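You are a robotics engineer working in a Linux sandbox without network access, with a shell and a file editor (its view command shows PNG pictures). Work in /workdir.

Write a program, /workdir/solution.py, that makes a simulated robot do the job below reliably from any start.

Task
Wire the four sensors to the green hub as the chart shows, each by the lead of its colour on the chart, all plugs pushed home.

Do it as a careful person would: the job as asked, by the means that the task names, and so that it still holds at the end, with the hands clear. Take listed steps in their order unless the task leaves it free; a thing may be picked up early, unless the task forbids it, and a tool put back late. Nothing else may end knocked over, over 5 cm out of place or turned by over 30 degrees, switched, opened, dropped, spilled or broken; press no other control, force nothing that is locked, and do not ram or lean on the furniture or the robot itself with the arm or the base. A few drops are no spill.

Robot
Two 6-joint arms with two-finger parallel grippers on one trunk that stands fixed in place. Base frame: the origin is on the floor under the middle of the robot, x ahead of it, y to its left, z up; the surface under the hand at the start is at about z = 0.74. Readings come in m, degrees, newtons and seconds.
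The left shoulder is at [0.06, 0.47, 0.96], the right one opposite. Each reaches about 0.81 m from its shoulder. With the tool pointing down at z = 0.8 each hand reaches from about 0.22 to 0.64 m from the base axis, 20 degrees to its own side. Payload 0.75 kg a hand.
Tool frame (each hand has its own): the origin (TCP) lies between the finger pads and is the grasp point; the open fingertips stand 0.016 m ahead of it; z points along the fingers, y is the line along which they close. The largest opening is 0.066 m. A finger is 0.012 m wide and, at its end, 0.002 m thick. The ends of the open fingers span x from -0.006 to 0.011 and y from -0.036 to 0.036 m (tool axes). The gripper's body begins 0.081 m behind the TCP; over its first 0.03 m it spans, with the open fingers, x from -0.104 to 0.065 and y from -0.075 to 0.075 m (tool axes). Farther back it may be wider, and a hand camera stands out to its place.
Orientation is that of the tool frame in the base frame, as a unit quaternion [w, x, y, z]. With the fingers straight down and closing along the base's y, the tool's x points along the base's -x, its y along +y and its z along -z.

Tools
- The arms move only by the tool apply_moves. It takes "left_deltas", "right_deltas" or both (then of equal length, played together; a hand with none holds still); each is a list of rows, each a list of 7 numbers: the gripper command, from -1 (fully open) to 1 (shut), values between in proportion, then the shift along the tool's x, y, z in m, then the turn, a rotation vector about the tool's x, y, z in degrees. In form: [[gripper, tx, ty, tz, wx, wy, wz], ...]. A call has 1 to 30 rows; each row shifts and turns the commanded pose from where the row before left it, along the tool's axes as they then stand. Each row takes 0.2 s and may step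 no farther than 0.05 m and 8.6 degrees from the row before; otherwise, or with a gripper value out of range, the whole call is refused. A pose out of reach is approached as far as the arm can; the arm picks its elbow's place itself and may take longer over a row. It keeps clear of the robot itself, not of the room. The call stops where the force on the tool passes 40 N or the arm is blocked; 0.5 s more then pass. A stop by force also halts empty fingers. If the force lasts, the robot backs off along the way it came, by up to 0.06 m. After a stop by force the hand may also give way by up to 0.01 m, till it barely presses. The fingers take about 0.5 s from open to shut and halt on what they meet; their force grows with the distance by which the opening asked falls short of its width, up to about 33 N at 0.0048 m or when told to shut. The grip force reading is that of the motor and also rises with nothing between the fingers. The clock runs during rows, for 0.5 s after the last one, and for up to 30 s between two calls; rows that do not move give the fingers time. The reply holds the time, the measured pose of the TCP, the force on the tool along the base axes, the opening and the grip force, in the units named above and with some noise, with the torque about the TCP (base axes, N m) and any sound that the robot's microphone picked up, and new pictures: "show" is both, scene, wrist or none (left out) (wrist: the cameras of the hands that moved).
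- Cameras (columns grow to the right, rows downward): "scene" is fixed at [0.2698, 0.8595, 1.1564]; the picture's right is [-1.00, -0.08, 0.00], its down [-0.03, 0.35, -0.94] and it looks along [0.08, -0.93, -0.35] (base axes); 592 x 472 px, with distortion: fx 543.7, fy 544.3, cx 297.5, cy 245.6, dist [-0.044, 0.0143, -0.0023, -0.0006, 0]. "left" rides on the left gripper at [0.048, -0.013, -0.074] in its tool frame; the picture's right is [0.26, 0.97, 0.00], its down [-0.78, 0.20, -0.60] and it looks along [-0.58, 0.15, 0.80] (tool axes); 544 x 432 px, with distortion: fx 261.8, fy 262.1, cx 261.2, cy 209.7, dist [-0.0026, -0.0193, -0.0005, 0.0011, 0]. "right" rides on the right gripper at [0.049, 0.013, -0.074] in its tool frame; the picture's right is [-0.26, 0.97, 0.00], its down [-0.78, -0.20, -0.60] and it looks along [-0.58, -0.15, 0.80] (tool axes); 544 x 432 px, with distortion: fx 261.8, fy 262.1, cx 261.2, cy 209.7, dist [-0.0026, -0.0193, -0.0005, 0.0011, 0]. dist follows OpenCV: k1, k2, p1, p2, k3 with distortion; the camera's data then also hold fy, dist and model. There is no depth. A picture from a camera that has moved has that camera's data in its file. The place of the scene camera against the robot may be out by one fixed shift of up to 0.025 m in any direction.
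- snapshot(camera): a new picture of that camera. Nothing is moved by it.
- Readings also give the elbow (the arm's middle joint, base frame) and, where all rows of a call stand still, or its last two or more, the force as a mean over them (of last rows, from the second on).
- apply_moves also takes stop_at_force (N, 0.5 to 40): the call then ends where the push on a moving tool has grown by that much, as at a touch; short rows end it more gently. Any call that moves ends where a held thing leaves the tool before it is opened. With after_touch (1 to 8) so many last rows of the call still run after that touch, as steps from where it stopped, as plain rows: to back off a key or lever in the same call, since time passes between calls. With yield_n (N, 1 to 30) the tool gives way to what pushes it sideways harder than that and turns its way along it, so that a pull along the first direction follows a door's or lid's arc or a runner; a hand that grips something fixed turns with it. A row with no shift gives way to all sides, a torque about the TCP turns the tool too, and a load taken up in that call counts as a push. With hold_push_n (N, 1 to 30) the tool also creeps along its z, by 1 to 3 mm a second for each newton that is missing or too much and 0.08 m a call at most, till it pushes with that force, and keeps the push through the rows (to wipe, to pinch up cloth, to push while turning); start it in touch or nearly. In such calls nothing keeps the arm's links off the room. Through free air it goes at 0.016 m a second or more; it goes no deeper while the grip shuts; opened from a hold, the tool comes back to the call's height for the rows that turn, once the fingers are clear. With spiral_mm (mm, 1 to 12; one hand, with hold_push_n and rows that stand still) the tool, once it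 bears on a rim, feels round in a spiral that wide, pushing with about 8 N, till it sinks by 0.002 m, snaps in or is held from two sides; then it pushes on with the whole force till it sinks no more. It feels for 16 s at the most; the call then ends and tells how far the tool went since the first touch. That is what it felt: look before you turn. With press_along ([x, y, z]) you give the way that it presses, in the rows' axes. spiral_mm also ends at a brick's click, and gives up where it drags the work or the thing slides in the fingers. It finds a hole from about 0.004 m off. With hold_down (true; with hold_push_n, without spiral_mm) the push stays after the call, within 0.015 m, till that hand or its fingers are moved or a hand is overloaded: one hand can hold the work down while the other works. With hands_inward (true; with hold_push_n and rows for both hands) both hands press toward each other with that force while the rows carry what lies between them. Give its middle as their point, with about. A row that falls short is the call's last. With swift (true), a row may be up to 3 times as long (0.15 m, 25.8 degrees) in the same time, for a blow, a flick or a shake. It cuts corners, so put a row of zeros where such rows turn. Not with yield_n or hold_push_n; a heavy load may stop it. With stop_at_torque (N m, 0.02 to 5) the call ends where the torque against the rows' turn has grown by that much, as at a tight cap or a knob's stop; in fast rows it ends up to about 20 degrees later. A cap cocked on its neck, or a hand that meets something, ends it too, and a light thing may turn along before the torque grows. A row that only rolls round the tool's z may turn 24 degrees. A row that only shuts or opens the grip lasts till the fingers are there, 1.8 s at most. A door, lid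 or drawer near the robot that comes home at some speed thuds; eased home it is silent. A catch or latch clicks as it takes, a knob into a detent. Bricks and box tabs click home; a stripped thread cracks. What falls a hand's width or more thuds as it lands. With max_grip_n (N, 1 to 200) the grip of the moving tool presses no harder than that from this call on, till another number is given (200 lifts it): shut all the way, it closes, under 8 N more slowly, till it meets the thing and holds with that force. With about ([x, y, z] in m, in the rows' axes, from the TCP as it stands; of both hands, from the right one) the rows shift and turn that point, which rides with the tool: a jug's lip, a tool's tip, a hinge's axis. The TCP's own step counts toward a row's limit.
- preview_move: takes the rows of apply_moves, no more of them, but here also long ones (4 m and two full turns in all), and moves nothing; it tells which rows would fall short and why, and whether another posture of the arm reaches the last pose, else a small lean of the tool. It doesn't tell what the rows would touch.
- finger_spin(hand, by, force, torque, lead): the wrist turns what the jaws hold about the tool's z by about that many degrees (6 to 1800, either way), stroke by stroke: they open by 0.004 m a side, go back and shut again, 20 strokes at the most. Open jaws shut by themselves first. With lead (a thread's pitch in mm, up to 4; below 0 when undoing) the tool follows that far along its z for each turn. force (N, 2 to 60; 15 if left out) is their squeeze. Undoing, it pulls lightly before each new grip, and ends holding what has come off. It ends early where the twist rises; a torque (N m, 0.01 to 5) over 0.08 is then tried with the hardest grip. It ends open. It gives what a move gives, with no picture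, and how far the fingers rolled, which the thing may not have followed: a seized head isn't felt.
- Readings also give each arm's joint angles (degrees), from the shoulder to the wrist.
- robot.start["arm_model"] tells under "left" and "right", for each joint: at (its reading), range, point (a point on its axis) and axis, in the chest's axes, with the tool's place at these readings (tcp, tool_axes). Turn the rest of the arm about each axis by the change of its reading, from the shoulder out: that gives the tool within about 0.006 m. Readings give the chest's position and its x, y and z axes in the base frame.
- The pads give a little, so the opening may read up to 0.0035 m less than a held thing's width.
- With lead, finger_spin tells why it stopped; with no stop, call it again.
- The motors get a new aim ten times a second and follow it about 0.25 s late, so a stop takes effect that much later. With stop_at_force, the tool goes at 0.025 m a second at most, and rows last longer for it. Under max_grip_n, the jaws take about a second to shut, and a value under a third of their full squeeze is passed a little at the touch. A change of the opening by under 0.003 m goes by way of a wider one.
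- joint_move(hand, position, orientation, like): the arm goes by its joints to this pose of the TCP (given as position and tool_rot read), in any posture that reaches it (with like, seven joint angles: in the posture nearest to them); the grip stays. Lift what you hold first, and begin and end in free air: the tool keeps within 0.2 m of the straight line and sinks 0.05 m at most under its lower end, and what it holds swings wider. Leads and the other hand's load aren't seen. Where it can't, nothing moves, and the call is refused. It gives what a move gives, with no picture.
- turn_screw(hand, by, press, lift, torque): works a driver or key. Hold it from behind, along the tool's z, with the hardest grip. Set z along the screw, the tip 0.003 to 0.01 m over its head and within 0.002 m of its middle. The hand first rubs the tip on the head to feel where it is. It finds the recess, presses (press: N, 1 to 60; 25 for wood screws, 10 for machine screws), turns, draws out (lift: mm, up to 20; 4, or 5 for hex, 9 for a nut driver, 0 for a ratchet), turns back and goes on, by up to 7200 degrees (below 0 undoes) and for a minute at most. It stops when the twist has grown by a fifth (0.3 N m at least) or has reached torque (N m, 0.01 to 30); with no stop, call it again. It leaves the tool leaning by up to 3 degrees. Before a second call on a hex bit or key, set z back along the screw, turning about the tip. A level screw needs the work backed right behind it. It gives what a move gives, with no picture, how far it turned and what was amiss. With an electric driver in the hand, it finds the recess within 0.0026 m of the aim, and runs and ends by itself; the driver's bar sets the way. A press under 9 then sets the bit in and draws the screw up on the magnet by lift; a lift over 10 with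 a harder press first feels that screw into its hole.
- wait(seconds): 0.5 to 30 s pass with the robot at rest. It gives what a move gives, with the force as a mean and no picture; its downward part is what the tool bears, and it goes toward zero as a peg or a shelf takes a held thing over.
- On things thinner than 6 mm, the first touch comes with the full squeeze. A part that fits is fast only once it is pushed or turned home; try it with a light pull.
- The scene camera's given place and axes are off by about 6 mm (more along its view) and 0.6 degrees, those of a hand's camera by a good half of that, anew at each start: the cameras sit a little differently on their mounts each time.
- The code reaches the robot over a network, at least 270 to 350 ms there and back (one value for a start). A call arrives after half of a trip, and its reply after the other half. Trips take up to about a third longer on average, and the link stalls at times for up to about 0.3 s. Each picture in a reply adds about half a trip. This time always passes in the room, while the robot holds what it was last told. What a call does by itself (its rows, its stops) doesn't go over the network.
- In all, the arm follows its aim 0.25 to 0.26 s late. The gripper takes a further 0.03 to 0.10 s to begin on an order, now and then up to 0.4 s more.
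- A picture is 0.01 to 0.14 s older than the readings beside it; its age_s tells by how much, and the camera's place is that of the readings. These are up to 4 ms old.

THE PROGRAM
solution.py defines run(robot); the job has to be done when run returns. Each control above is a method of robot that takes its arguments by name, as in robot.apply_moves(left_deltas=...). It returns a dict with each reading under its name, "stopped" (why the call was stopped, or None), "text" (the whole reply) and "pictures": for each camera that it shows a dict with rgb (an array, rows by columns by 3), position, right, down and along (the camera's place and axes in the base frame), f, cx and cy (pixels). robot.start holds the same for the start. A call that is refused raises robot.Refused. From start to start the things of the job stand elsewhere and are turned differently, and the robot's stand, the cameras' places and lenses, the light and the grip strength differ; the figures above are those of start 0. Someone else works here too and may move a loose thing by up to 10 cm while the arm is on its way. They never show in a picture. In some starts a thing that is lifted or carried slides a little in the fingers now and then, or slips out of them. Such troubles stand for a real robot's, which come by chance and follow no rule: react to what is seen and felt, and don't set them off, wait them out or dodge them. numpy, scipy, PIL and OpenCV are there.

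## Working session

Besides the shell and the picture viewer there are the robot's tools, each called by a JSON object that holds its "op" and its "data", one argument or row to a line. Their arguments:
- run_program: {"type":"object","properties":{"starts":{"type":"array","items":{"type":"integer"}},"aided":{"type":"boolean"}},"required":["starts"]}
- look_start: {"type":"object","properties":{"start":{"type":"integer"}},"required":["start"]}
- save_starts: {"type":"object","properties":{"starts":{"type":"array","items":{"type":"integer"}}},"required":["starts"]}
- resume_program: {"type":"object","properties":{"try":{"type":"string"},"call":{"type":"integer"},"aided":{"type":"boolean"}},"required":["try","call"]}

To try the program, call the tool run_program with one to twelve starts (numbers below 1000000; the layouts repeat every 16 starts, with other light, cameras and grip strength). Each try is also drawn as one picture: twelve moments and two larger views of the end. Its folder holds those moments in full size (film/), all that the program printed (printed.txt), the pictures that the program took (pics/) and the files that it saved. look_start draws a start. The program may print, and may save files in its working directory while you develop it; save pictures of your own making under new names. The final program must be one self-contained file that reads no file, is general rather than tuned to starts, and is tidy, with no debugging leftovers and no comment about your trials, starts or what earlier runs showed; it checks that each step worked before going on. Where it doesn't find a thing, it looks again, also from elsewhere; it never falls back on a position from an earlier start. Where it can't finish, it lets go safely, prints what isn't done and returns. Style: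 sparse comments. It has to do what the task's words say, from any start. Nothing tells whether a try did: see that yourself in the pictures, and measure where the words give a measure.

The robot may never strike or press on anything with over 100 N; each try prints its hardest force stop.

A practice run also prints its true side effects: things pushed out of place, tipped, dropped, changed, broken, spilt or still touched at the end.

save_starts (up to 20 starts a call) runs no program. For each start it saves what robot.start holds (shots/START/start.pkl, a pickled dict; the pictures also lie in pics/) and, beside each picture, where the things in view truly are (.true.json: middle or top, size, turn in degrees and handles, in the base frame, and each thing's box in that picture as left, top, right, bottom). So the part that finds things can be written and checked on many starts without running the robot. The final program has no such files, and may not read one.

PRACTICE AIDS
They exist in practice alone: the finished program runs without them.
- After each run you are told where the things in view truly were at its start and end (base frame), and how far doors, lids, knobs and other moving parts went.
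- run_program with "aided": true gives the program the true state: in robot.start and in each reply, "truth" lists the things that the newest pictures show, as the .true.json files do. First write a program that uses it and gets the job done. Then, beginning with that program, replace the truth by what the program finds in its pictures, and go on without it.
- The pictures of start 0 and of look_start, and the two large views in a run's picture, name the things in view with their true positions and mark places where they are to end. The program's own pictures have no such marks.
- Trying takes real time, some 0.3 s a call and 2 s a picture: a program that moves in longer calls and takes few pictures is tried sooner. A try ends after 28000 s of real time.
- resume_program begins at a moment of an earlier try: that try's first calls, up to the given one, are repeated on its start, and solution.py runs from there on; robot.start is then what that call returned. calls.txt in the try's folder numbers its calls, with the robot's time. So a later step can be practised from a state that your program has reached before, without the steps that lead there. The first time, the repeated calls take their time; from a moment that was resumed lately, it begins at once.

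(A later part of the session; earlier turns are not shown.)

```bash
cd /workdir && cat src/25_plug.py src/27_chart.py src/30_arm.py
```

```text
# ---------------------------------------------------------------- plugs
# Plug frame: origin in the middle of the coloured body, x toward the pin. Profiles are (x, radius).

LEADS = ('yellow', 'pink', 'teal', 'black')
RADIUS, TIP, SHOULDER, CABLE = 0.0075, 0.0343, 0.0243, 0.0022
BODY = ((0.0131, 0.0072), (0.0121, RADIUS), (-0.0114, RADIUS), (-0.0133, 0.0062))
RELIEF = ((-0.0133, 0.005), (-0.0227, 0.0031))
COLLAR = ((SHOULDER, 0.0062), (SHOULDER - 0.001, 0.0072), (0.0133, 0.0072))
PIN = ((TIP, 0.0026), (TIP - 0.0012, 0.0037), (SHOULDER, 0.0037))
# How far a fit may shift and turn a plug that lies on the table.
LYING = (0.004, 0.004, 0.001, 1e-4, 0.03, 0.2)


def others(colour):
    return [lead for lead in LEADS if lead != colour]


def plug_frame(p, axis):
    x = unit(np.asarray(axis, float))
    y = unit(np.cross(EZ, x))
    return frame(np.column_stack([x, y, np.cross(x, y)]), p)


def outline(view, T, profile, spacing=2.5):
    """Points round a part's outline: plug frame places, outward picture normals, and the polygon."""
    a = np.linspace(0, 2 * np.pi, 40, endpoint=False)
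    P = np.vstack([np.c_[np.full(len(a), x), r * np.cos(a), r * np.sin(a)] for x, r in profile])
    uv = view.project(apply(T, P)).astype(np.float32)
    k = cv2.convexHull(uv, returnPoints=False)[:, 0]
    k = np.r_[k, k[0]]
    sides = np.diff(uv[k], axis=0)
    run = np.r_[0, np.cumsum(np.linalg.norm(sides, axis=1) + 1e-6)]
    s = np.arange(0, run[-1], max(spacing, run[-1] / 90))
    i = np.searchsorted(run, s, side='right') - 1
    t = ((s - run[i]) / (run[i + 1] - run[i]))[:, None]
    n = unit(sides[i] @ [[0, -1], [1, 0]])
    n *= np.sign(((uv[k[i]] - uv.mean(0)) * n).sum(1))[:, None]
    return P[k[i]] * (1 - t) + P[k[i + 1]] * t, n, uv[k]


def within(polygon, uv, margin=0.0):
    return np.array([cv2.pointPolygonTest(polygon, (float(u), float(v)), True) > -margin for u, v in uv], bool)


def fit_plug(view, colour, T0, spread, held=False, spans=(5, 3, 2, 2)):
    """Refines a plug's frame from its coloured outline. Gives it and the share of the outline that fits."""
    if colour == 'black':
        tint, fine = -0.8 * np.log(view.hi + 15), -view.hi
    else:
        fine = (view.hi - view.lo) * ramp(np.abs(wrap(view.hue - HUES[colour][0])), 40, 20)
        tint = np.sqrt(fine + 10) / 10
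    T, x = T0, np.zeros(7)
    for span in spans:
        (Pb, nb, body), (Pr, nr, relief) = outline(view, T, BODY), outline(view, T, RELIEF)
        kb = ~within(relief, view.project(apply(T, Pb)), 1) & ~(held & (np.abs(Pb[:, 0]) < 0.009))
        kr = ~within(body, view.project(apply(T, Pr)), 1) & (Pr[:, 0] > -0.022)
        P, n = np.vstack([Pb[kb], Pr[kr]]), np.vstack([nb[kb], nr[kr]])
        at = view.project(apply(T, P))
        ts = np.arange(-span, span + 0.01, 0.25)
        line = at[:, None] + n[:, None] * ts[:, None]
        g, drop = (sample(image, line - n[:, None]) - sample(image, line + n[:, None]) for image in (tint, fine))
        g *= ramp(sample(view.mask(colour), line - 2.5 * n[:, None]), 0, 0.4)
        if not held:
            g *= sample(view.clear, line, 0)
        k = np.argmax(g * (1 - 0.3 * (ts / span) ** 2), axis=1)
        drop *= np.abs(ts - ts[k, None]) < 1.6
        w = np.maximum(drop - 0.75 * drop.max(1, keepdims=True), 0) + 1e-9
        ok, e = g[np.arange(len(k)), k] > 0.1, at + n * (w @ ts / w.sum(1))[:, None]
        if ok.sum() < 8:
            return T0, 0.0
        # x[6]: light and blur make an outline seem to swell or shrink all round
        x, _ = robust_fit(lambda x: ((view.project(apply(T0 @ step(x[:6]), P[ok])) - e[ok]) * n[ok]).sum(1) + x[6],
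                          x, np.r_[spread, 0.3], span / 3)
        T = T0 @ step(x[:6])
    miss = np.abs(((view.project(apply(T, P)) - e) * n).sum(1) + x[6])
    return T, float(np.mean(ok & (miss < 1.3)))


def plug_seeds(view, paint, allowed):
    """Table places where a patch of paint is about as thick as a plug."""
    patches, peaks = (paint * view.clear > 0.5).astype(np.uint8), []
    for gleam in (3, 15):
        whole = cv2.morphologyEx(patches, cv2.MORPH_CLOSE, cv2.getStructuringElement(cv2.MORPH_ELLIPSE, (gleam, gleam)))
        thick = cv2.distanceTransform(whole, cv2.DIST_L2, 5)
        rows, cols = np.nonzero((thick >= max(2.5, gleam / 2)) & (thick >= cv2.dilate(thick, np.ones((5, 5)))))
        peaks += list(np.c_[cols, rows, thick[rows, cols]])
    if not peaks:
        return []
    spots = view.on_level(np.array(peaks)[:, :2], RADIUS)
    size = np.array(peaks)[:, 2] * apply(inv(view.T), spots)[:, 2] / view.K[0, 0]
    keep = (size > 0.0036) & (size < 0.017) & allowed(spots)
    seeds = []
    for p in spots[keep][np.argsort(np.abs(size[keep] - RADIUS))]:
        if all(np.linalg.norm(p - s) > 0.007 for s in seeds):
            seeds.append(p)
    return seeds[:40]


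# Probes round a plug: x, y, weight, and which way the body's near or far end hides them.
PROBES = np.array([(x, y, 1.0 if y else 0.5, 0) for x in (-0.01, -0.004, 0.004, 0.01) for y in (-0.0055, 0, 0.0055)]
                  + [(x, 0, 1.2, -1) for x in (-0.016, -0.02, -0.026)]
                  + [(0.018, y, -1.5, 1) for y in (-0.004, 0, 0.004)] + [(0.025, 0, -1.5, 1)]
                  + [(x, y, -0.6, 0) for x in (-0.008, 0, 0.008) for y in (-0.0105, 0.0105)]
                  + [(-0.021, y, -0.8, -1) for y in (-0.007, 0.007)])


def find_plugs(view, colour, allowed):
    """Plugs of a colour that lie on the table where allowed(points) holds: a list of (score, frame)."""
    paint = view.lead(colour)
    smooth = cv2.GaussianBlur(paint * view.clear, (0, 0), 0.8)
    yaws = np.radians(np.arange(0, 360, 10))
    axis = np.c_[np.cos(yaws), np.sin(yaws), 0 * yaws][:, None]
    along, across = (g.reshape(-1, 1) for g in np.meshgrid(np.arange(-9, 10, 3) / 1000, np.arange(-4.5, 5, 1.5) / 1000))
    shifts = along * axis + across * np.cross(EZ, axis)
    x, y, weight, end = PROBES.T
    found = []
    for seed in plug_seeds(view, paint, allowed):
        sight = unit(seed - view.T[:3, 3])
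        lean = np.minimum(np.abs(axis @ sight), 0.9)
        probes = (x + end * RADIUS * lean / np.sqrt(1 - lean ** 2))[..., None] * axis + y[:, None] * unit(np.cross(axis, sight))
        uv = view.project(seed + shifts[:, :, None] + probes[:, None])
        scores = sample(smooth, uv, 0) @ weight / weight[weight > 0].sum()
        i, k = np.unravel_index(scores.argmax(), scores.shape)
        if scores[i, k] < 0.4:
            continue
        T, share = fit_plug(view, colour, plug_frame(seed + shifts[i, k], axis[i, 0]), LYING)
        metal = apply(T, [(x, y, z) for x in (0.017, 0.021) for y, z in ((-0.004, 0.005), (0, 0.006), (0.004, 0.005))])
        if share > 0.35 and sample(view.clear * (1 - smooth), view.project(metal), 0).mean() > 0.4:
            found.append((scores[i, k] + share, T))
    plugs = []
    for score, T in sorted(found, key=lambda f: -f[0]):
        if all(np.linalg.norm(T[:3, 3] - U[:3, 3]) > 0.0125 for _, U in plugs):
            plugs.append((score, T))
    return plugs


def hide_plug(view, T):
    """Takes a plug's silhouette out of the picture's clear part."""
    if apply(inv(view.T), T[:3, 3])[2] > 0.05:
        cover(view.clear, outline(view, T, ((TIP + 0.001, 0.005), (SHOULDER, 0.009), (-0.014, 0.009), (-0.025, 0.005)))[2])


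def overlaid(view, colour, T):
    """The share of a plug's body that the cables of other leads hide."""
    uv = view.project(apply(T, [(x, y, 0.003) for x in np.linspace(-0.006, 0.011, 12) for y in np.linspace(-0.005, 0.005, 7)]))
    masks = [view.lead(c) * (view.clear * (view.sat < 0.3) if c == 'black' else 1) for c in others(colour)]
    return sample(np.max(masks, 0), uv).mean()


def pinched(view, tool):
    """The leads whose cables come out from between the shut fingers."""
    lines = [[(x0 + x, y + slope * x, z) for x in np.linspace(0, reach, 5)]
             for z in np.arange(0.016, -0.025, -0.002) for y in (-0.002, 0, 0.002) for slope in (-0.3, 0, 0.3)
             for x0, reach in [(0.012, 0.012) if z > 0.009 else (0.012 - z / 6, 0.006)]]
    uv = view.project(apply(tool, lines))
    masks = {lead: view.lead(lead) * (view.clear * view.mask(lead) if lead == 'black' else 1) for lead in LEADS}
    return [lead for lead in LEADS if sample(masks[lead], uv).mean(1).max() > 0.7]


# ---------------------------------------------------------------- the chart
# Each row shows a tag in the sensor's colour, a line in the lead's colour and the port's digit on a green square.

DIGITS = {1: [[(8, 6), (12, 4), (12, 20)], [(7, 20), (17, 20)]],
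          2: [[(7, 6), (11, 4), (15, 5), (17, 8), (15, 12), (7, 20), (17, 20)]],
          3: [[(7, 5), (12, 4), (16, 6), (16, 9), (11, 12), (16, 14), (17, 17), (13, 20), (7, 19)]],
          4: [[(15, 20), (15, 4), (13, 4), (6, 15), (18, 15)]]}


def digit_likeness(ink):
    """How like each of the digits a patch of ink is."""
    def pattern(image):
        rows, cols = np.nonzero(image > 0.5)
        box = cv2.resize(image[rows.min():rows.max() + 1, cols.min():cols.max() + 1], (14, 20), interpolation=cv2.INTER_AREA)
        box = cv2.GaussianBlur(box, (0, 0), 0.8)
        return unit((box - box.mean()).ravel())

    drawn = (cv2.polylines(np.zeros((100, 100), np.float32), [4 * np.array(s) for s in strokes], False, 1, 14)
             for strokes in DIGITS.values())
    return np.array([pattern(image) @ pattern(ink) for image in drawn])


class Chart:
    """Gathers from any number of pictures which sensor and which port each lead's line joins."""

    # The leaning plane behind the rail, in mm cells, upright as a reader sees it.
    UP, ACROSS = np.mgrid[0.33:0:-0.001, 0.48:-0.48:-0.001]
    PLANE = np.dstack([0.15 + 0.5 * UP, ACROSS, 0.866 * UP])

    def __init__(self):
        self.sensors, self.ports = np.zeros((4, 4)), np.zeros((4, 4))

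    def note(self, view):
        uv = view.project(self.PLANE).astype(np.float32)

        def flat(image):
            return cv2.remap(image, uv, None, cv2.INTER_LINEAR)

        clear = view.clear.copy()
        for box in RAIL_BOXES:
            cover(clear, view.project(np.stack(np.meshgrid(*np.reshape(box, (3, 2))), -1).reshape(-1, 3)))
        clear = flat(clear) > 0.99
        if clear.mean() < 0.1:
            return
        white = flat(view.lo) / np.percentile(flat(view.lo)[clear], 97)
        paper = ramp(white, 0.65, 0.8) * clear
        inks = {colour: flat(view.mask(colour)) * clear for colour in HUES}
        neutral = ramp(flat(view.sat), 0.3, 0.2) * (white < 0.8) * clear
        for i, lead in enumerate(LEADS):
            line = self.find_line(neutral * ramp(white, 0.7, 0.5) if lead == 'black' else inks[lead], paper)
            if line is None:
                continue
            left, right, way = line
            tag = left + np.stack(np.meshgrid(np.arange(-45, -5), np.arange(-12, 13)), -1) @ [way, (0, 1)]
            dark = ramp(np.percentile(sample(white, tag), 20), 0.5, 0.4)
            tags = {'black': neutral * dark, 'grey': neutral * (1 - dark), **inks}
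            shares = np.array([sample(tags[colour], tag).mean() for colour in SENSORS])
            if sample(clear * 1.0, tag).mean() > 0.95 and shares.max() > 0.4:
                self.sensors[i] += shares
            digit = self.cut_digit(inks['green'], white, clear, right + 20 * way)
            if digit is not None and (likeness := digit_likeness(digit)).max() > 0.5:
                self.ports[i] += likeness

    @staticmethod
    def find_line(ink, paper):
        """The two ends and the direction of a thin, nearly level line of this ink on paper; or None."""
        thin = (ink * np.roll(paper, 7, 0) * np.roll(paper, -7, 0)).astype(np.float32)
        found = []
        for slope in np.linspace(-0.24, 0.24, 17):
            kernel = cv2.line(np.zeros((31, 121), np.float32), (0, 15 - round(60 * slope)), (120, 15 + round(60 * slope)), 1, 2)
            _, score, _, at = cv2.minMaxLoc(cv2.filter2D(thin, -1, kernel / kernel.sum()))
            found.append((score, at, slope))
        score, at, slope = max(found)
        if score < 0.4:
            return None
        way, ends = np.array([1, slope]), []
        for side in (-1, 1):
            p, across = np.array(at, float), np.outer(np.arange(-3, 4), (0, 1))
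            while (w := sample(ink, p + 2 * side * way + across)).max() > 0.3 and sample(paper, p[None] + (0, 8))[0] > 0.3:
                p += 2 * side * way + 0.3 * w @ across / w.sum()
            ends.append(p)
        return *ends, unit(ends[1] - ends[0])

    @staticmethod
    def cut_digit(green, white, clear, near):
        """The white ink on the green square at this place, if all of it shows."""
        squares = cv2.morphologyEx((green > 0.5).astype(np.uint8), cv2.MORPH_CLOSE, np.ones((1, 37)))
        for hull in map(cv2.convexHull, cv2.findContours(squares, cv2.RETR_EXTERNAL, cv2.CHAIN_APPROX_SIMPLE)[0]):
            if 600 < cv2.contourArea(hull) < 4000 and within(hull, [near])[0]:
                square = cv2.fillConvexPoly(np.zeros(green.shape, np.uint8), hull, 1)
                ink = (ramp(white, 0.45, 0.8) * cv2.erode(square, np.ones((5, 5)))).astype(np.float32)
                if (ink > 0.5).sum() > 80 and clear[cv2.dilate((ink > 0.5).astype(np.uint8), np.ones((9, 9))) > 0].all():
                    return ink
        return None

    def wiring(self):
        """The lead for each socket, by the socket's y; None while any row is in doubt."""
        wanted = {}
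        for votes, sockets in ((self.sensors, SENSORS), (self.ports, PORTS)):
            (second, _), (first, order) = sorted((votes[range(4), p].sum(), p) for p in permutations(range(4)))[-2:]
            if first - second < 0.35:
                return None
            wanted.update({list(sockets.values())[k]: lead for k, lead in zip(order, LEADS)})
        return wanted

# ---------------------------------------------------------------- the arms

DOWN = np.diag([-1.0, 1, -1])
OPEN = 0.066
TRAVEL_Z, TRAVEL_X = 0.08, -0.075


def pose(p, yaw=0.0, pitch=0.0, roll=0.0):
    """Tool frame: fingers down, camera behind; pitch tips the fingers ahead, roll leans the wrist to the left."""
    return frame(turn(EZ, yaw) @ turn(EX, -roll) @ turn(EY, -pitch) @ DOWN, p)


class Arm:
    """Kinematics and commands of one arm, in the base frame as its motors read it."""

    def __init__(self, robot, side):
        self.robot, self.side, self.sign = robot, side, 1 if side == 'left' else -1
        start = robot.start
        model = start['arm_model'][side]
        self.used = [i for i, a in enumerate(model['axis']) if np.linalg.norm(a) > 0.5]
        chest = frame(np.array(start['chest axes']).T, start['chest position'])
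        self.at = np.array(model['at'])[self.used]
        self.low, self.high = np.array(model['range'])[self.used].T
        self.axes = unit(np.array(model['axis'])[self.used] @ chest[:3, :3].T)
        self.points = apply(chest, np.array(model['point'])[self.used])
        self.home = chest @ frame(Rot.from_matrix(np.array(model['tool_axes']).T).as_matrix(), model['tcp'])
        self.cross = np.array([np.cross(np.eye(3), a) for a in self.axes])
        self.sounds = Counter()
        self.read(start)
        self.cmd = self.q.copy()
        self.opening = self.width
        self.mount = inv(self.chain(self.q)[0]) @ View(start['pictures'][side]).T

    def chain(self, q):
        """Tool frame, joint axes and points on them at joint angles q."""
        a = np.radians(q - self.at)[:, None, None]
        turns = np.eye(3) + np.sin(a) * self.cross + (1 - np.cos(a)) * self.cross @ self.cross
        R, t, axes, points = np.eye(3), np.zeros(3), np.empty((6, 3)), np.empty((6, 3))
        for i, (o, M) in enumerate(zip(self.points, turns)):
            axes[i], points[i] = R @ self.axes[i], R @ o + t
            t, R = t + R @ (o - M @ o), R @ M
        return frame(R, t) @ self.home, axes, points

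    def solve(self, goal, q, model=None):
        """Joint angles near q that put the tool at goal, or None."""
        q = np.array(q, float)
        for _ in range(30):
            T, axes, points = (model or self.chain)(q)
            e = np.r_[goal[:3, 3] - T[:3, 3], 0.2 * rotvec(goal[:3, :3] @ T[:3, :3].T)]
            if np.abs(e).max() < 2e-5:
                return q
            J = np.vstack([np.cross(axes, T[:3, 3] - points).T, 0.2 * axes.T])
            d = np.degrees(np.linalg.solve(J.T @ J + 1e-6 * np.eye(6), J.T @ e))
            q = np.clip(q + d * min(1, 25 / np.abs(d).max()), self.low, self.high)
        return None

    def read(self, reply):
        s = self.side
        w, x, y, z = reply[s + '_tool_rot']
        T = frame(Rot.from_quat([x, y, z, w]).as_matrix(), reply[s + '_position'])
        coarse = np.array(reply[s + '_joint angles'])[self.used]
        fine = self.solve(T, coarse)
        self.q = coarse if fine is None or np.abs(fine - coarse).max() > 1 else fine
        self.force = np.array(reply[s + '_wrist_force'])
        self.width = reply[s + '_grip_width']
        self.reply = reply
        self.sounds.update(word for word in ('snap', 'pop') if word in str(reply.get('heard')))

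    def drive(self, path=(), hold=1, ease=True, **options):
        """Sends the commanded joints through the given angles. False if the robot stopped short."""
        qs = [self.cmd]
        for q in path:
            qs += list(np.linspace(qs[-1], q, int(np.abs(q - qs[-1]).max() / 4) + 2)[1:])
        Ts = [self.chain(q)[0] for q in qs]
        gaps = np.reshape([gap(A, B) for A, B in zip(Ts, Ts[1:])], (-1, 2, 3))
        run = np.r_[0, np.cumsum((np.linalg.norm(gaps, axis=2) / [0.04, 0.12]).max(1) + 1e-6)]
        # Slowing to the end keeps the joints from coasting past their usual lag.
        marks, stride = [run[-1]], 0.025 if ease else 0.2
        while marks[0] > 1.3 * stride:
            marks.insert(0, marks[0] - min(stride, max(0.3, 0.55 * marks[0])))
            stride = min(2.2 * stride, 0.9) if ease else stride
        grip, rows, T0 = float(np.clip(1 - 2 * self.opening / OPEN, -1, 1)), [], Ts[0]
        for mark in marks if path else ():
            T = self.chain(np.array([np.interp(mark, run, column) for column in np.transpose(qs)]))[0]
            d, T0 = gap(T0, T), T
            rows.append([grip, *map(float, d[:3]), *map(float, np.degrees(d[3:]))])
        rows += [[grip, 0, 0, 0, 0, 0, 0]] * hold
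        for i in range(0, len(rows), 30):
            last = options if i + 30 >= len(rows) else {}
            self.read(self.robot.apply_moves(**{self.side + '_deltas': rows[i:i + 30]}, **last))
            if self.reply['stopped'] or 'out of reach' in self.reply['text']:
                self.cmd = self.q.copy()
                return False
        self.cmd = qs[-1]
        return True
```

```bash
cd /workdir && cat src/35_hand.py src/38_grip.py
```

```text
class Trouble(Exception):
    """A step that did not work."""


class Hand(Arm):
    """An arm that knows where its tool truly is on the bench, from what its camera has seen of the rail."""

    # Unknowns: joint zeros, camera mount (shift, turn), base on the bench (x, y, z, yaw).
    SPREAD = np.r_[0.01, 0.006, 0.008, 0.04, 0.04, 0.05, [0.0007] * 3, [0.004] * 3, 0.02, 0.02, 0.004, 0.04]
    SCATTER = np.r_[[0.001] * 3, [0.005] * 3]
    # A joint trails its command by BIAS + SLACK (degrees) while it turns up, by BIAS - SLACK while it turns down.
    BIAS = np.array([0, -0.6, 0.05, -0.2, -0.2, 0])
    SLACK = np.array([0.15, 1.2, 0.45, 0.35, 0.25, 0.4])
    STIFFNESS = np.array([150, 300, 380, 50, 100, 30])

    def __init__(self, robot, side, bench):
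        super().__init__(robot, side)
        self.lens, self.gauged = self.mount, False
        self.sights, self.held = [], None
        self.bias, self.way = self.BIAS.copy(), np.zeros(6)
        self.rebase(inv(bench))
        self.gauge(View(robot.start['pictures'][side]))

    def gauge(self, view):
        lens = fit_mount(view, self.mount, self.width)
        if lens is not None:
            self.lens, self.gauged = lens, True
            self.adopt(self.errors)

    def rebase(self, base):
        self.base0 = base
        self.adopt(np.zeros(len(self.SPREAD)))

    def find_rail(self, view):
        """Places the base by a first close picture, in which one hub port is easily taken for the next."""
        def matches(base):
            fit = fit_rail(view, base @ view.T, 36, True)
            return len(fit[2]) if fit else 0

        view.T = self.chain(self.q)[0] @ self.eye
        guesses = (self.base0, inv(rail_guess([view])))
        self.rebase(max((shifted(base, y=y) for base in guesses for y in (0, -0.042, 0.042)), key=matches))

    def adopt(self, x):
        self.errors = x
        self.zeros = np.degrees(x[:6])
        self.eye = self.lens @ step(x[6:12])
        self.base = step(np.r_[x[12:15], 0, 0, x[15]]) @ self.base0
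        self.local = np.eye(4)

    def true_chain(self, q):
        T, axes, points = self.chain(q + self.zeros)
        B = self.local @ self.base
        return B @ T, axes @ B[:3, :3].T, apply(B, points)

    def tool(self):
        return self.true_chain(self.q)[0]

    def learn(self, q, T, info):
        weight = np.linalg.inv(np.linalg.inv(info + np.eye(6)) + np.diag(self.SCATTER ** 2))
        self.sights = self.sights[:12] + self.sights[12:][-15:] + [(q, inv(T), np.linalg.cholesky(weight).T)]

        def misfit(x):
            self.adopt(x)
            D = np.array([Ti @ self.base @ self.chain(q + self.zeros)[0] @ self.eye for q, Ti, _ in self.sights])
            d = np.c_[D[:, :3, 3], rotvec(D[:, :3, :3])]
            return np.r_[np.concatenate([s[2] @ e for s, e in zip(self.sights, d)]), x / self.SPREAD]

        self.adopt(least_squares(misfit, self.errors, x_scale=self.SPREAD, loss='soft_l1', f_scale=2, max_nfev=6).x)

    def see(self):
        """The newest picture of this hand, placed on the bench by the rail where it shows."""
        if self.side not in (self.reply.get('pictures') or {}):
            self.drive(show='wrist')
        view = View(self.reply['pictures'][self.side])
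        if not self.gauged and self.width > 0.06:
            self.gauge(view)
        q = self.solve(view.T @ inv(self.mount), self.q)
        if q is not None and np.abs(q - self.q).max() < 1:
            self.q = q
        free = finger_free(view, self.lens, self.width)
        view.clear = free.copy()
        if not self.sights:
            self.find_rail(view)
        view.T = self.tool() @ self.eye
        if self.held is not None:
            hide_plug(view, self.tool() @ self.held)
        rough = len(self.sights) < 2
        fit = fit_rail(view, view.T, 36 if rough else 12, rough)
        view.anchored = fit is not None and len(fit[2]) >= (28 if not rough else 100 if self.sights else 170)
        if view.anchored and len(fit[2]) < 60:
            view.anchored = np.abs(view.project(EDGE_P[fit[2]], fit[0]) - view.project(EDGE_P[fit[2]])).mean() < 4
        if view.anchored:
            T, info, view.edges = fit
            self.local = np.eye(4)
            self.learn(self.q, T, info)
            guess = self.tool() @ self.eye
            view.T = guess @ step(np.linalg.solve(info + np.diag(1 / self.SCATTER ** 2), info @ gap(guess, T)))
            self.local = view.T @ inv(guess)
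        view.clear = free
        return view

    def joints(self, T, q=None):
        """Joint angles for the tool pose T, sought from q or from the usual posture; None if out of reach."""
        if q is None:
            waist = -self.sign * heading(T[:3, 3] - apply(self.base, self.points[0]))
            q = np.array([waist, 30, 90, 0, 45, waist + self.sign * self.angles(T)[0]])
        q = self.solve(T, np.clip(q, self.low, self.high), self.true_chain)
        return None if q is None or self.room(q) < 0 else q

    def angles(self, T):
        """Yaw, pitch and roll of a tool pose, with the yaw in the range through which the wrist turns."""
        yaw, roll, pitch = Rot.from_matrix(T[:3, :3] @ DOWN).as_euler('ZXY', degrees=True)
        return np.array([wrap(yaw + 45 * self.sign) - 45 * self.sign, -pitch, -roll])

    def room(self, q):
        """Degrees left before a joint's end or a stretched elbow or wrist."""
        return min((q - self.low).min() - 3, (self.high - q).min() - 3, q[2] - 20, q[4] - 5)

    def route(self, poses):
        """Joint angles along the way through the poses: a straight one where the arm can follow it."""
        q, path = self.q, []
        for A, B in zip((self.tool(), *poses), poses):
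            shift, swing = B[:3, 3] - A[:3, 3], self.angles(B) - self.angles(A)
            n = int(max(np.linalg.norm(shift) / 0.02, np.abs(swing).max() / 6)) + 1
            for t in np.arange(1, n + 1) / n:
                found = self.joints(pose(A[:3, 3] + t * shift, *(self.angles(A) + t * swing)), q)
                if found is not None:
                    path.append(q := found)
        if found is None:
            path.append(self.joints(poses[-1]))
        if path[-1] is None:
            raise Trouble(f'the {self.side} hand cannot reach {poses[-1][:3, 3].round(3)}')
        return path

    def go(self, *poses, free=True, **options):
        """Moves the tool through the poses, commanding each joint as far ahead as it trails."""
        q0, orders = self.q, []
        for q in self.route(poses):
            self.way = np.where(np.abs(q - q0) > 0.03, np.sign(q - q0), self.way)
            orders += [p + self.bias + self.way * self.SLACK for p in ((q,) if orders else (q0, q))]
            q0 = q
        if not self.drive(orders, **options):
            raise Trouble(f'the {self.side} hand was stopped: {self.reply["stopped"] or "out of reach"}')
        if free:
            gain = 1.0 if len(orders) > 5 else 0.6
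            self.bias = np.clip(self.bias + gain * (q0 - self.q), self.BIAS - 1.2, self.BIAS + 1.2)

    def brace(self, T):
        """Takes up each joint's slack for a slow move toward T."""
        q = self.solve(T, self.q, self.true_chain)
        if q is not None:
            self.way = np.where(np.abs(q - self.q) > 0.2, np.sign(q - self.q), self.way)

    def press(self, T, force, point, **options):
        """Commands the pose T and, beyond it, as much as the soft joints need to exert force at point."""
        q = self.solve(T, self.q, self.true_chain)
        if q is None:
            raise Trouble(f'the {self.side} hand cannot reach {T[:3, 3].round(3)}')
        _, axes, points = self.true_chain(q)
        torque = np.cross(axes, point - points) @ force
        goal = q + self.bias + self.way * self.SLACK + np.degrees(torque / self.STIFFNESS)
        return self.drive([np.clip(goal, self.low + 0.5, self.high - 0.5)], ease=False, **options)

    def ahead(self, x, y, z, yaw=0, pitch=0, roll=0):
        """A pose at x and z on the bench and at y from the robot's middle toward this hand's side."""
        return pose([x, apply(self.base, [0.42, self.sign * y, TABLE_Z])[1], z], self.sign * yaw, pitch, self.sign * roll)

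    def travel(self, T, **options):
        """Goes to T over the plugs and in front of the rail."""
        ends = []
        for P in (self.tool(), T):
            up = shifted(P, z=max(TRAVEL_Z - P[2, 3], 0))
            ends.append([up, shifted(up, x=min(TRAVEL_X - P[0, 3], 0))])
        self.go(*ends[0], *ends[1][::-1], T, **options)

    def park(self):
        self.travel(self.base @ pose([0.3, self.sign * 0.37, 0.98]), hold=0, ease=False, free=False)

    def grasp(self, opening, hold=4, **options):
        self.opening = opening
        self.drive(hold=hold, **options)

    def spans(self, widths):
        return widths[0] < self.width < widths[1]

    def let_go(self, opening=0.03):
        self.grasp(opening)
        self.held = None
        self.go(self.tool() @ frame(p=[0, 0, -0.03]), free=False, hold=0, ease=False)

# ---------------------------------------------------------------- ways to hold a plug

HOME_X = 0.010
ROLLS = (0, 10, -10, 18, -18, 26, -26)
PITCHES = (18, 10, 26, 2)
# Finger sections (z, least x, most x, thickness) and corners of the gripper's body, in the tool frame.
FINGER = np.array([(-0.08, -0.022, 0.015, 0.042), (-0.036, -0.018, 0.021, 0.042), (-0.03, -0.0163, 0.018, 0.02),
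                   (-0.005, -0.008, 0.0133, 0.0093), (0.016, -0.001, 0.0093, 0.002)])
FINGER_POINTS = np.array([(a + t * (b - a), s * y, z) for z in np.arange(0.016, -0.08, -0.0065)
                          for a, b, y in [[np.interp(z, FINGER[:, 0], FINGER[:, i]) for i in (1, 2, 3)]]
                          for t in (0, 0.5, 1) for s in (0, 0.5, 1)])
GRIPPER_BODY = np.array([(x, s * y, -0.081) for x, y in ((0.065, 0.04), (0.03, 0.075), (-0.03, 0.075), (-0.104, 0.03))
                         for s in (-1, 0, 1)])
ROBOT_BOX = (-1, 0.17, -1, 1, 0, 0.88)


def gripper(T, opening, tips=False):
    """Points on the gripper at T, or on its fingertips alone."""
    P = np.vstack([finger_points(FINGER_POINTS, s, opening) for s in (-1, 1)] + [GRIPPER_BODY])
    return apply(T, P[P[:, 2] > -0.005] if tips else P)


def box_distance(P, boxes):
    boxes = np.array(boxes)
    d = np.maximum(boxes[:, ::2] - P[:, None], P[:, None] - boxes[:, 1::2])
    return (np.linalg.norm(np.maximum(d, 0), axis=2) + np.minimum(d.max(2), 0)).min()


def clearance(T, opening, seated):
    """Least distance from the gripper at T to the rail and to the plugs seated at the given y."""
    plugs = [box for y in seated for box in ((-0.048, 0, y - 0.008, y + 0.008, 0.034, 0.051),
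                                             (-0.066, 0, y - 0.003, y + 0.003, 0.037, 0.046))]
    return box_distance(gripper(T, opening), RAIL_BOXES + plugs)


class Grip:
    """A way to take a plug or a cable off the table, with the lowest fingertip corner just above it."""

    def __init__(self, pitch, roll, along=0.0, opening=0.028, radius=RADIUS):
        self.pitch, self.roll, self.along, self.opening = pitch, roll, along, opening
        p, r = np.radians([pitch, roll])
        tips = 0.11 * radius + 0.0051 * abs(np.sin(p)) * np.cos(r) + radius * abs(np.sin(r))
        self.depth = (radius - tips) / (np.cos(p) * np.cos(r))
        self.held = frame(turn(EY, pitch) @ DOWN, [0.0042, 0, 0.016 - self.depth]) @ frame(p=[-along, 0, 0])

    def tool(self, thing):
        return thing @ frame(turn(EX, -self.roll)) @ inv(self.held)


def socket_pose(y, x, roll=0.0):
    """Frame of a plug in line with the socket at y, with its tip at x."""
    return frame(turn(EX, -roll), [x - TIP, y, SOCKET_Z])


def shifted(T, x=0.0, y=0.0, z=0.0):
    return frame(p=[x, y, z]) @ T


def above(T, height):
    """The tool pose T drawn back along the fingers till it is that much higher."""
    return T @ frame(p=[0, 0, height / T[2, 2]])


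def level(plug):
    return plug_frame([plug[0, 3], plug[1, 3], RADIUS], [plug[0, 0], plug[1, 0], 0])
```

```bash
cd /workdir && cat src/39_bench.py src/40_plan.py
```

```text
# ---------------------------------------------------------------- what lies on the bench

class Plug:
    """A loose plug; a hidden one stands for the place where its cable goes out of sight."""

    def __init__(self, colour, T, score, view, hidden=False):
        self.colour, self.T, self.view, self.hidden, self.fails = colour, T, view, hidden, 0
        self.range = np.linalg.norm(T[:3, 3] - view.T[:3, 3])
        self.trust = score - self.range

    def distance(self, other):
        return np.linalg.norm(self.T[:2, 3] - other.T[:2, 3])


class Bench:
    """What the cameras have shown of the loose plugs and of the cables round them."""

    CELL, CORNER, SHAPE = 0.002, np.array([-0.30, -0.46]), (143, 460)
    STRIDE, BENDS = 0.004, np.radians([0, -3, 3, -8, 8, -15, 15])

    def __init__(self, rail):
        self.rail, self.seated, self.loose = rail, {}, {colour: [] for colour in LEADS}
        rows, cols = np.indices(self.SHAPE)
        self.cells = np.dstack([self.CORNER[0] + rows * self.CELL, self.CORNER[1] + cols * self.CELL,
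                                np.full(self.SHAPE, 0.003)])
        self.maps = {colour: np.zeros(self.SHAPE, np.float32) for colour in LEADS}

    def anchors(self, colour):
        return [y for y, lead in self.seated.items() if lead == colour]

    def missing(self, colour):
        return 2 - len(self.anchors(colour))

    def tether(self, colour, p):
        """How far a point is from where the cable leaves the lead's seated plug; 0 if neither end is seated."""
        return max((np.hypot(p[0] + 0.05, p[1] - y) for y in self.anchors(colour)), default=0)

    def plugs(self):
        return [p for colour in LEADS for p in self.loose[colour][:self.missing(colour)]]

    def lost(self):
        return [colour for colour in LEADS if self.missing(colour) and not self.loose[colour]]

    def note(self, view, colours=LEADS):
        """Takes in a picture: the plugs in it, and the absence of those that it should show."""
        for y in self.seated:
            hide_plug(view, socket_pose(y, HOME_X))

        def plain(P, reach):
            depth = apply(inv(view.T), P)[..., 2]
            on_table = (P[..., 0] > TABLE_EDGE - 0.008) & (apply(self.rail, P)[..., 0] > ROBOT_BOX[1] + 0.015)
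            return on_table & (depth > 0.04) & (depth < reach) & (sample(view.clear, view.project(P), 0) > 0)

        def allowed(P):
            return (P[:, 0] < -0.008) & (np.abs(P[:, 1]) < 0.5) & plain(P, 0.4)

        for colour in filter(self.missing, colours):
            found = [Plug(colour, T, score, view) for score, T in find_plugs(view, colour, allowed) if score > 1.35]
            kept = []
            for old in (p for p in self.loose[colour] if not (p.hidden and found)):
                shown = plain(apply(old.T, np.outer([0, -0.03, 0.03], EX)), 0.28)
                twin = min((p for p in found if old.distance(p) < 0.016), key=old.distance, default=None)
                if twin is None and shown[0] and not old.hidden:
                    T, share = fit_plug(view, colour, old.T, LYING, spans=(8, 5, 3, 2))
                    if share > 0.55 and all(np.linalg.norm(T[:3, 3] - p.T[:3, 3]) > 0.016 for p in found):
                        found.append(twin := Plug(colour, T, 0.8 + share, view))
                if twin:
                    twin.fails = old.fails
                    if old.trust > twin.trust and twin.range > 0.22:
                        twin.T, twin.trust = old.T, old.trust
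                    continue
                old.trust -= 0.45 * (shown.all() and not old.hidden)
                if old.trust > 0.7:
                    kept.append(old)
            self.loose[colour] = sorted(found + kept, key=lambda p: -p.trust)[:self.missing(colour) + 1]
        shown = plain(self.cells, 0.25)
        uv = view.project(self.cells[shown])
        for colour in LEADS:
            self.maps[colour][shown] = sample(view.lead(colour), uv)

    def forget(self, plug):
        self.loose[plug.colour] = [p for p in self.loose[plug.colour] if p.distance(plug) > 0.01]

    def stir(self, colour):
        """Drops all that is known of a lead that is being moved."""
        self.loose[colour] = []
        self.maps[colour][:] = 0

    def paint(self, P, colours=LEADS):
        """How far the table at each of these points is covered by leads of these colours."""
        uv = (P[..., 1::-1] - self.CORNER[::-1]) / self.CELL
        return np.max([sample(self.maps[colour], uv) for colour in colours], 0)

    def crowding(self, P, but=None):
        """Least distance from these points to the surface of another loose plug."""
        gaps = [1.0]
        for other in self.plugs():
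            if other is not but:
                Q = apply(inv(other.T), P)
                gaps.append(np.hypot(Q[:, 0] - np.clip(Q[:, 0], -0.012, 0.026), np.hypot(Q[:, 1], Q[:, 2])).min() - RADIUS)
        return min(gaps)

    def follow(self, colour, starts, length):
        """The likeliest run of a cable on from any of the starts, as rows of x, y and heading in radians."""
        paths = np.array(starts)[:, None]
        scores, best = np.zeros(len(paths)), (0, paths[0])
        for _ in range(int(length / self.STRIDE)):
            a = paths[:, -1, 2:] + self.BENDS
            way = np.dstack([np.cos(a), np.sin(a)])
            P, aside = paths[:, -1:, :2] + self.STRIDE * way, way[..., ::-1] * [1, -1]
            core, flanks = (self.paint(np.array([P + d * aside, P - d * aside]), [colour]) for d in (0.001, 0.01))
            gain = core.mean(0) - 0.9 * flanks.max(0) - 0.3 * (1 - self.paint(P)) - 0.05 - 9 * self.BENDS ** 2
            scores, ends = (scores[:, None] + gain).ravel(), np.dstack([P, a]).reshape(-1, 3)
            order = np.argsort(-scores)
            keep = order[np.sort(np.unique(np.round(ends[order] / [0.002, 0.002, 0.1]), axis=0, return_index=True)[1])[:300]]
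            paths, scores = np.concatenate([paths[keep // len(self.BENDS)], ends[keep, None]], 1), scores[keep]
            best = max(best, (scores[0], paths[0]), key=lambda b: b[0])
            if scores[0] < best[0] - 4:
                break
        return best[1]

    def trace(self, plug):
        """Places where the cable behind a plug shows: the length to there and a frame with x toward the plug."""
        back = np.radians(heading(-plug.T[:, 0]))
        starts = [(*apply(level(plug.T), (-0.018, y, 0))[:2], back + a) for y in np.arange(-4, 5, 2) / 1000 for a in (0, -0.2, 0.2)]
        path, places = self.follow(plug.colour, starts, 0.19), []
        for i in range(3, len(path) - 2, 3):
            T = plug_frame([*path[i, :2], CABLE], np.r_[path[i - 2, :2] - path[i + 2, :2], 0])
            if self.paint(path[i - 2:i + 3], [plug.colour]).mean() > 0.5:
                places.append((0.018 + i * self.STRIDE, T))
        return places

    def overhang(self, colour):
        """The frame, with x outward, of the place where a cable runs over the table's edge; or None."""
        run, slopes, ys = np.meshgrid(np.linspace(-0.002, 0.02, 12), np.linspace(-1, 1, 11), self.cells[0, :, 1], indexing='ij')
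        P = np.stack([TABLE_EDGE + run, ys + slopes * run, np.full(run.shape, CABLE)], -1)
        fit = sum(self.paint(P + d * EY, [colour]).mean(0) for d in (-0.001, 0, 0.001)) / 3
        i, k = np.unravel_index(fit.argmax(), fit.shape)
        return plug_frame(P[4, i, k], P[0, i, k] - P[-1, i, k]) if fit[i, k] > 0.6 else None

    def hidden_end(self, colour, dice):
        """A plug's frame at an end of some piece of a cable, where a plug may be hidden or hang; or None."""
        spots, ends = self.cells[self.maps[colour] > 0.7][:, :2], []
        body = np.stack(np.meshgrid(np.linspace(-0.012, 0.012, 9), np.linspace(-0.006, 0.006, 5), 0), -1).reshape(-1, 3)
        for _ in range(5 if len(spots) else 0):
            starts = [(*p, a) for p in dice.choice(spots, 40) for a in np.radians(np.arange(0, 360, 15))]
            path = self.follow(colour, [self.follow(colour, starts, 0.3)[-1] + (0, 0, np.pi)], 0.4)[:, :2]
            for run in (path, path[::-1]) if len(path) > 12 else ():
                T = plug_frame([*run[-2], RADIUS], np.r_[run[-1] - run[-6], 0])
                covered = max(self.paint(apply(T, body + x * EX)).mean() for x in np.linspace(-0.015, 0.025, 9))
                likely = max(covered, T[0, 3] < TABLE_EDGE + 0.015) + 3 * min(self.tether(colour, T[:3, 3]), 0.18)
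                ends.append((likely + 0.3 * dice.random(), T))
            spots = spots[np.linalg.norm(spots[:, None] - path, axis=2).min(1) > 0.012]
            if len(spots) < 20:
                break
        return max(ends, key=lambda end: end[0], default=(0, None))[1]

# ---------------------------------------------------------------- choosing the next move

@dataclass
class Move:
    """'connect' puts the plug into the socket at y; 'relay' and 'tug' bring it to where it can be taken for that."""
    kind: str
    plug: Plug
    y: float
    hand: Hand = None
    grip: Grip = None


class Planner:
    """Weighs grips, sockets and resting places; every choice comes as a tuple with its cost first."""

    NONE = (np.inf, None)

    def __init__(self, hands, bench):
        self.hands, self.bench = hands, bench
        self.misses, self.tries = Counter(), {colour: Counter() for colour in LEADS}
        self.dice, self.last = np.random.default_rng(0), None

    def whim(self, plug):
        """A random cost that grows with the troubles a lead has given, so that other ways get tried."""
        return self.dice.random() * (plug.fails + 0.3 * sum(self.tries[plug.colour].values()))

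    def strain(self, hand, poses, opening, socket=None):
        """Cost of some poses of the gripper by how near they come to obstacles and to the arm's limits."""
        seated = [y for y in self.bench.seated if y != socket]
        free = min(min(clearance(T, opening, seated), box_distance(gripper(inv(hand.base) @ T, opening), [ROBOT_BOX]))
                   for T in poses)
        if free < 0.002:
            return np.inf
        q, room, elbow = None, 90, 90
        for T in poses:
            q = hand.joints(T, q)
            if q is None:
                return np.inf
            room, elbow = min(room, hand.room(q)), min(elbow, q[2])
        return max(0.008 - free, 0) * 300 + max(6 - room, 0) / 3 + (socket is not None) * max(65 - elbow, 0) / 4

    def finger_room(self, thing, grip, plug):
        """Cost of a grip on a plug or its cable by what lies where the fingers have to go, or between them."""
        xs = grip.along + np.linspace(-0.008, 0.008, 5)
        ys = np.linspace(thing[2, 3] + 0.004, grip.opening / 2 + 0.003, 3)
        beside, between = (apply(thing, list(product(xs, across, [0]))) for across in (np.r_[ys, -ys], (-0.002, 0.002)))
        tips = gripper(grip.tool(thing), grip.opening, tips=True)
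        return (max(0.003 - self.bench.crowding(tips, plug), 0) * 800
                + 12 * self.bench.paint(beside).mean() + 8 * self.bench.paint(between, others(plug.colour)).mean())

    def best_grip(self, hand, plug, pitch, kind):
        best, lying = self.NONE, level(plug.T)
        alongs = [a for a in (0, 0.004, -0.004, 0.008) if kind == 'relay' or a <= pitch / 2000]
        for roll in ROLLS:
            cost = abs(roll) / 10 + self.whim(plug)
            if Grip(pitch, roll).depth < (0.0023 if kind == 'relay' else 0.0035) or cost > best[0]:
                continue
            grips = [Grip(pitch, roll, along, opening) for along in alongs for opening in (0.028, 0.024, 0.02)]
            for extra, grip in cheapest((self.finger_room(lying, g, plug) + abs(g.along) * 100
                                         + (0.028 - g.opening) * (80 - 4 * abs(roll)), g) for g in grips)[:3]:
                if cost + extra < best[0]:
                    T = grip.tool(lying)
                    best = least(best, (cost + extra + self.strain(hand, [T, shifted(T, z=0.05)], grip.opening), grip))
        return best

    def best_roll(self, hand, y, held):
        """The roll of the hand round a plug that it pushes into the socket at y."""
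        best = self.NONE
        for roll in ROLLS:
            if abs(roll) / 14 < best[0]:
                poses = [socket_pose(y, x, roll) @ inv(held) for x in (HOME_X + 0.002, -0.045)]
                best = least(best, (abs(roll) / 14 + self.strain(hand, poses, 0.024, y), roll))
        return best

    def seats(self, y):
        """The hands and pitches with which a plug can be pushed into the socket at y."""
        ways = cheapest((self.best_roll(hand, y, Grip(pitch, 0).held)[0] + abs(pitch - 16) / 20
                         + self.misses[y, hand, pitch], hand, pitch) for hand in self.hands for pitch in PITCHES)
        return [(cost - ways[0][0], hand, pitch) for cost, hand, pitch in ways]

    def best_spot(self, hand, plug, held, y, seats):
        """Where to lay a plug down so that it can be taken from there to the socket at y."""
        area = [(a, b, 0) for a in np.linspace(-0.02, 0.035, 12) for b in np.linspace(-0.018, 0.018, 9)]
        spots = []
        for x in np.arange(-0.10, -0.22, -0.025):
            for side in np.arange(-0.15, 0.151, 0.025):
                p = hand.ahead(x, side, RADIUS)[:3, 3]
                if apply(inv(hand.base), p)[0] < 0.29 or self.bench.tether(plug.colour, p) > 0.3:
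                    continue
                for yaw in (0, 25, -25, 50, -50):
                    P = apply(T := frame(turn(EZ, yaw), p), area)
                    spots.append((12 * self.bench.paint(P).mean() + 150 * max(0.015 - self.bench.crowding(P, plug), 0)
                                  + abs(yaw) / 80 + 3 * abs(p[1] - y) + 8 * abs(x + 0.14), T))
        best = self.NONE
        for cost, T in cheapest(spots):
            if cost < best[0] and (cost := cost + self.strain(hand, [T @ inv(held)], 0.03)) < best[0]:
                taking = [self.strain(taker, [Grip(pitch, 0).tool(T)], 0.028) + seat for seat, taker, pitch in seats]
                best = least(best, (cost + min(taking, default=0), T))
        return best

    def best_pull(self, plug, length, at):
        """The shifts for a grip on a cable, that length behind the plug, that bring the plug into the open."""
        p, bench, base = plug.T[:3, 3], self.bench, inv(self.hands[0].base)
        back, stiff = unit((at - p) * [1, 1, 0]), ramp(length, 0.12, 0.04)
        area = np.stack(np.meshgrid(*[np.linspace(-0.02, 0.02, 9)] * 2, 0), -1).reshape(-1, 3)
        limit = max(bench.tether(plug.colour, at) + 0.02, 0 if plug.hidden else 0.31 - length)
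        best = self.NONE
        for reach, angle in product((0.04, 0.07, 0.1, 0.13), range(-80, 81, 20)):
            pull = reach * turn(EZ, angle) @ back
            end, there = at + pull, p + stiff * pull + (1 - stiff) * (pull @ back) * back
            if not TABLE_EDGE + 0.03 < end[0] < -0.045 or bench.tether(plug.colour, end) > limit:
                continue
            x, y, _ = apply(base, there)
            cost = (40 * max(there[0] + 0.11, 0) + 40 * max(0.3 - x, 0) + 15 * max(abs(y) - 0.12, 0)
                    + 6 * bench.paint(there + area, others(plug.colour)).mean() + 40 * max(0.055 - np.linalg.norm(there - p), 0)
                    + 60 * max(0.02 - bench.crowding(np.array([end, there]), plug), 0) + 4 * reach + abs(angle) / 150)
            best = least(best, (cost + 0.3 * self.whim(plug), [pull + 0.018 * EZ, pull]))
        return best

    def hauls(self, plug, brink):
        """Ways to lift a hanging end back over the table and to lay its cable down to one side."""
        y, at = self.bench.anchors(plug.colour)[0], brink[:3, 3]
        radius = self.bench.tether(plug.colour, at)
        for side, lean in product((-1, 1), (0, 0.04, 0.08)):
            top = (-0.07, y + side * lean, SOCKET_Z + np.sqrt((0.85 * radius) ** 2 - lean ** 2))
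            end = (-0.1, y + 0.75 * side * radius, 0.03)
            yield 4 * max(side * y, 0) + 10 * lean + 0.3 * self.whim(plug), brink, np.array([top, end]) - at

    def tugs(self, plug):
        """Places to take the cable behind a plug, each with its cost and its pull."""
        brink = self.bench.overhang(plug.colour) if plug.hidden and self.bench.anchors(plug.colour) else None
        if brink is not None:
            yield from self.hauls(plug, brink)
        for length, place in self.bench.trace(plug):
            cost, pull = self.best_pull(plug, length, place[:3, 3])
            arches = sum(ramp(np.hypot(place[0, 3] + 0.05, place[1, 3] - y), 0.08, 0.03) for y in self.bench.seated)
            yield cost + 12 * length + 2 * arches + self.whim(plug) + 5 * (brink is not None), place, pull

    def best_tug(self, plug, hands):
        """A hand, its pose on the cable behind a plug, and the pull."""
        ways = []
        for (cost, place, pull), pitch, flip in product(cheapest(self.tugs(plug)), (10, 2, 24, -8), (0, 180)):
            grip, thing = Grip(pitch, 0, opening=0.024, radius=CABLE), place @ frame(turn(EZ, flip))
            ways.append((cost + abs(pitch - 10) / 25 + self.finger_room(thing, grip, plug), grip.tool(thing), pull))
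        best = (np.inf, None, None, None)
        for (cost, T, pull), hand in product(cheapest(ways), hands):
            cost += 0.4 * np.linalg.norm(gap(hand.tool(), T)[3:])
            if cost < best[0]:
                poses = [shifted(T, *d) for d in (0 * EZ, 0.05 * EZ, pull[0] / 2, *pull)]
                best = least(best, (cost + self.strain(hand, poses, 0.024), hand, T, pull))
        return best

    def best_move(self, plug, y, active, barring):
        """The cheapest next move for one plug on its way to the socket at y; barring is an added cost of connecting it."""
        seats, tries = self.seats(y), self.tries[plug.colour]
        ways = [('connect', cost + barring, hand, pitch) for cost, hand, pitch in seats]
        ways += product(['relay'], [3.5], self.hands, (10, 26, 2, -12))
        moves = [(7 + 1.5 * tries['tug'], Move('tug', plug, y))]
        for kind, extra, hand, pitch in () if plug.hidden else ways:
            extra += 2.5 * plug.fails + 1.5 * tries[kind] + 0.3 * (hand is not active)
            cost, grip = self.best_grip(hand, plug, pitch, kind)
            moves.append((cost + extra, Move(kind, plug, y, hand, grip)))
        for cost, move in cheapest(moves) if seats else ():
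            if move.kind == 'tug':
                move.hand = self.best_tug(plug, self.hands)[1]
            if move.hand and (move.kind != 'relay' or self.best_spot(move.hand, plug, move.grip.held, y, seats)[0] < np.inf):
                return cost, move
        return self.NONE

    def twists(self, plug, goes_left):
        """Whether this choice throws a loop into the lead: of two plugs side by side, the left one belongs left."""
        return any(p.colour == plug.colour and 0 < plug.distance(p) < 0.12 and plug.T[:3, 0] @ p.T[:3, 0] > 0.3
                   and (apply(inv(p.T), plug.T[:3, 3])[1] > 0) != goes_left for p in self.bench.plugs())

    def next_move(self, wanted, active):
        """Each lead is first made fast by a short move; the hub is filled last, as its cables bar the way to the table."""
        best, plugs = self.NONE, self.bench.plugs()
        for plug in plugs:
            x, side = plug.T[:2, 3]
            sockets = [y for y in wanted if wanted[y] == plug.colour and y not in self.bench.seated]
            for y in sockets:
                hub = y in PORTS.values()
                barring = 5 * sum(ramp(abs(p.T[1, 3] - y), 0.09, 0.05) * ramp(p.T[0, 3], -0.11, -0.08)
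                                  for p in plugs if p.colour != plug.colour)
                rank = 0.5 * sum(self.tries[plug.colour].values()) - 3 * (self.last == (plug.colour, y))
                if len(sockets) == 2:
                    nearest = min(p.T[0, 3] for p in plugs if p.colour == plug.colour)
                    rank += (25 * (nearest - TABLE_EDGE) - 15 * (x - nearest) + 8 * abs(side - y) + 2 * hub
                             + 5 * self.twists(plug, y == max(sockets)))
                else:
                    rank += 8 - 15 * max(x + 0.12, 0) - 20 * ramp(x - TABLE_EDGE, 0.035, 0.02)
                if rank < best[0]:
                    cost, move = self.best_move(plug, y, active, barring * (x > -0.1))
                    if move and move.kind == 'connect':
                        rank += barring + 8 * (hub and len(sockets) == 1)
                    best = least(best, (rank + (min(cost, 7) if move else np.inf), move))
        return best[1]


def cheapest(choices):
    return sorted((c for c in choices if c[0] < np.inf), key=lambda c: c[0])


def least(*choices):
    return min(choices, key=lambda c: c[0])
```

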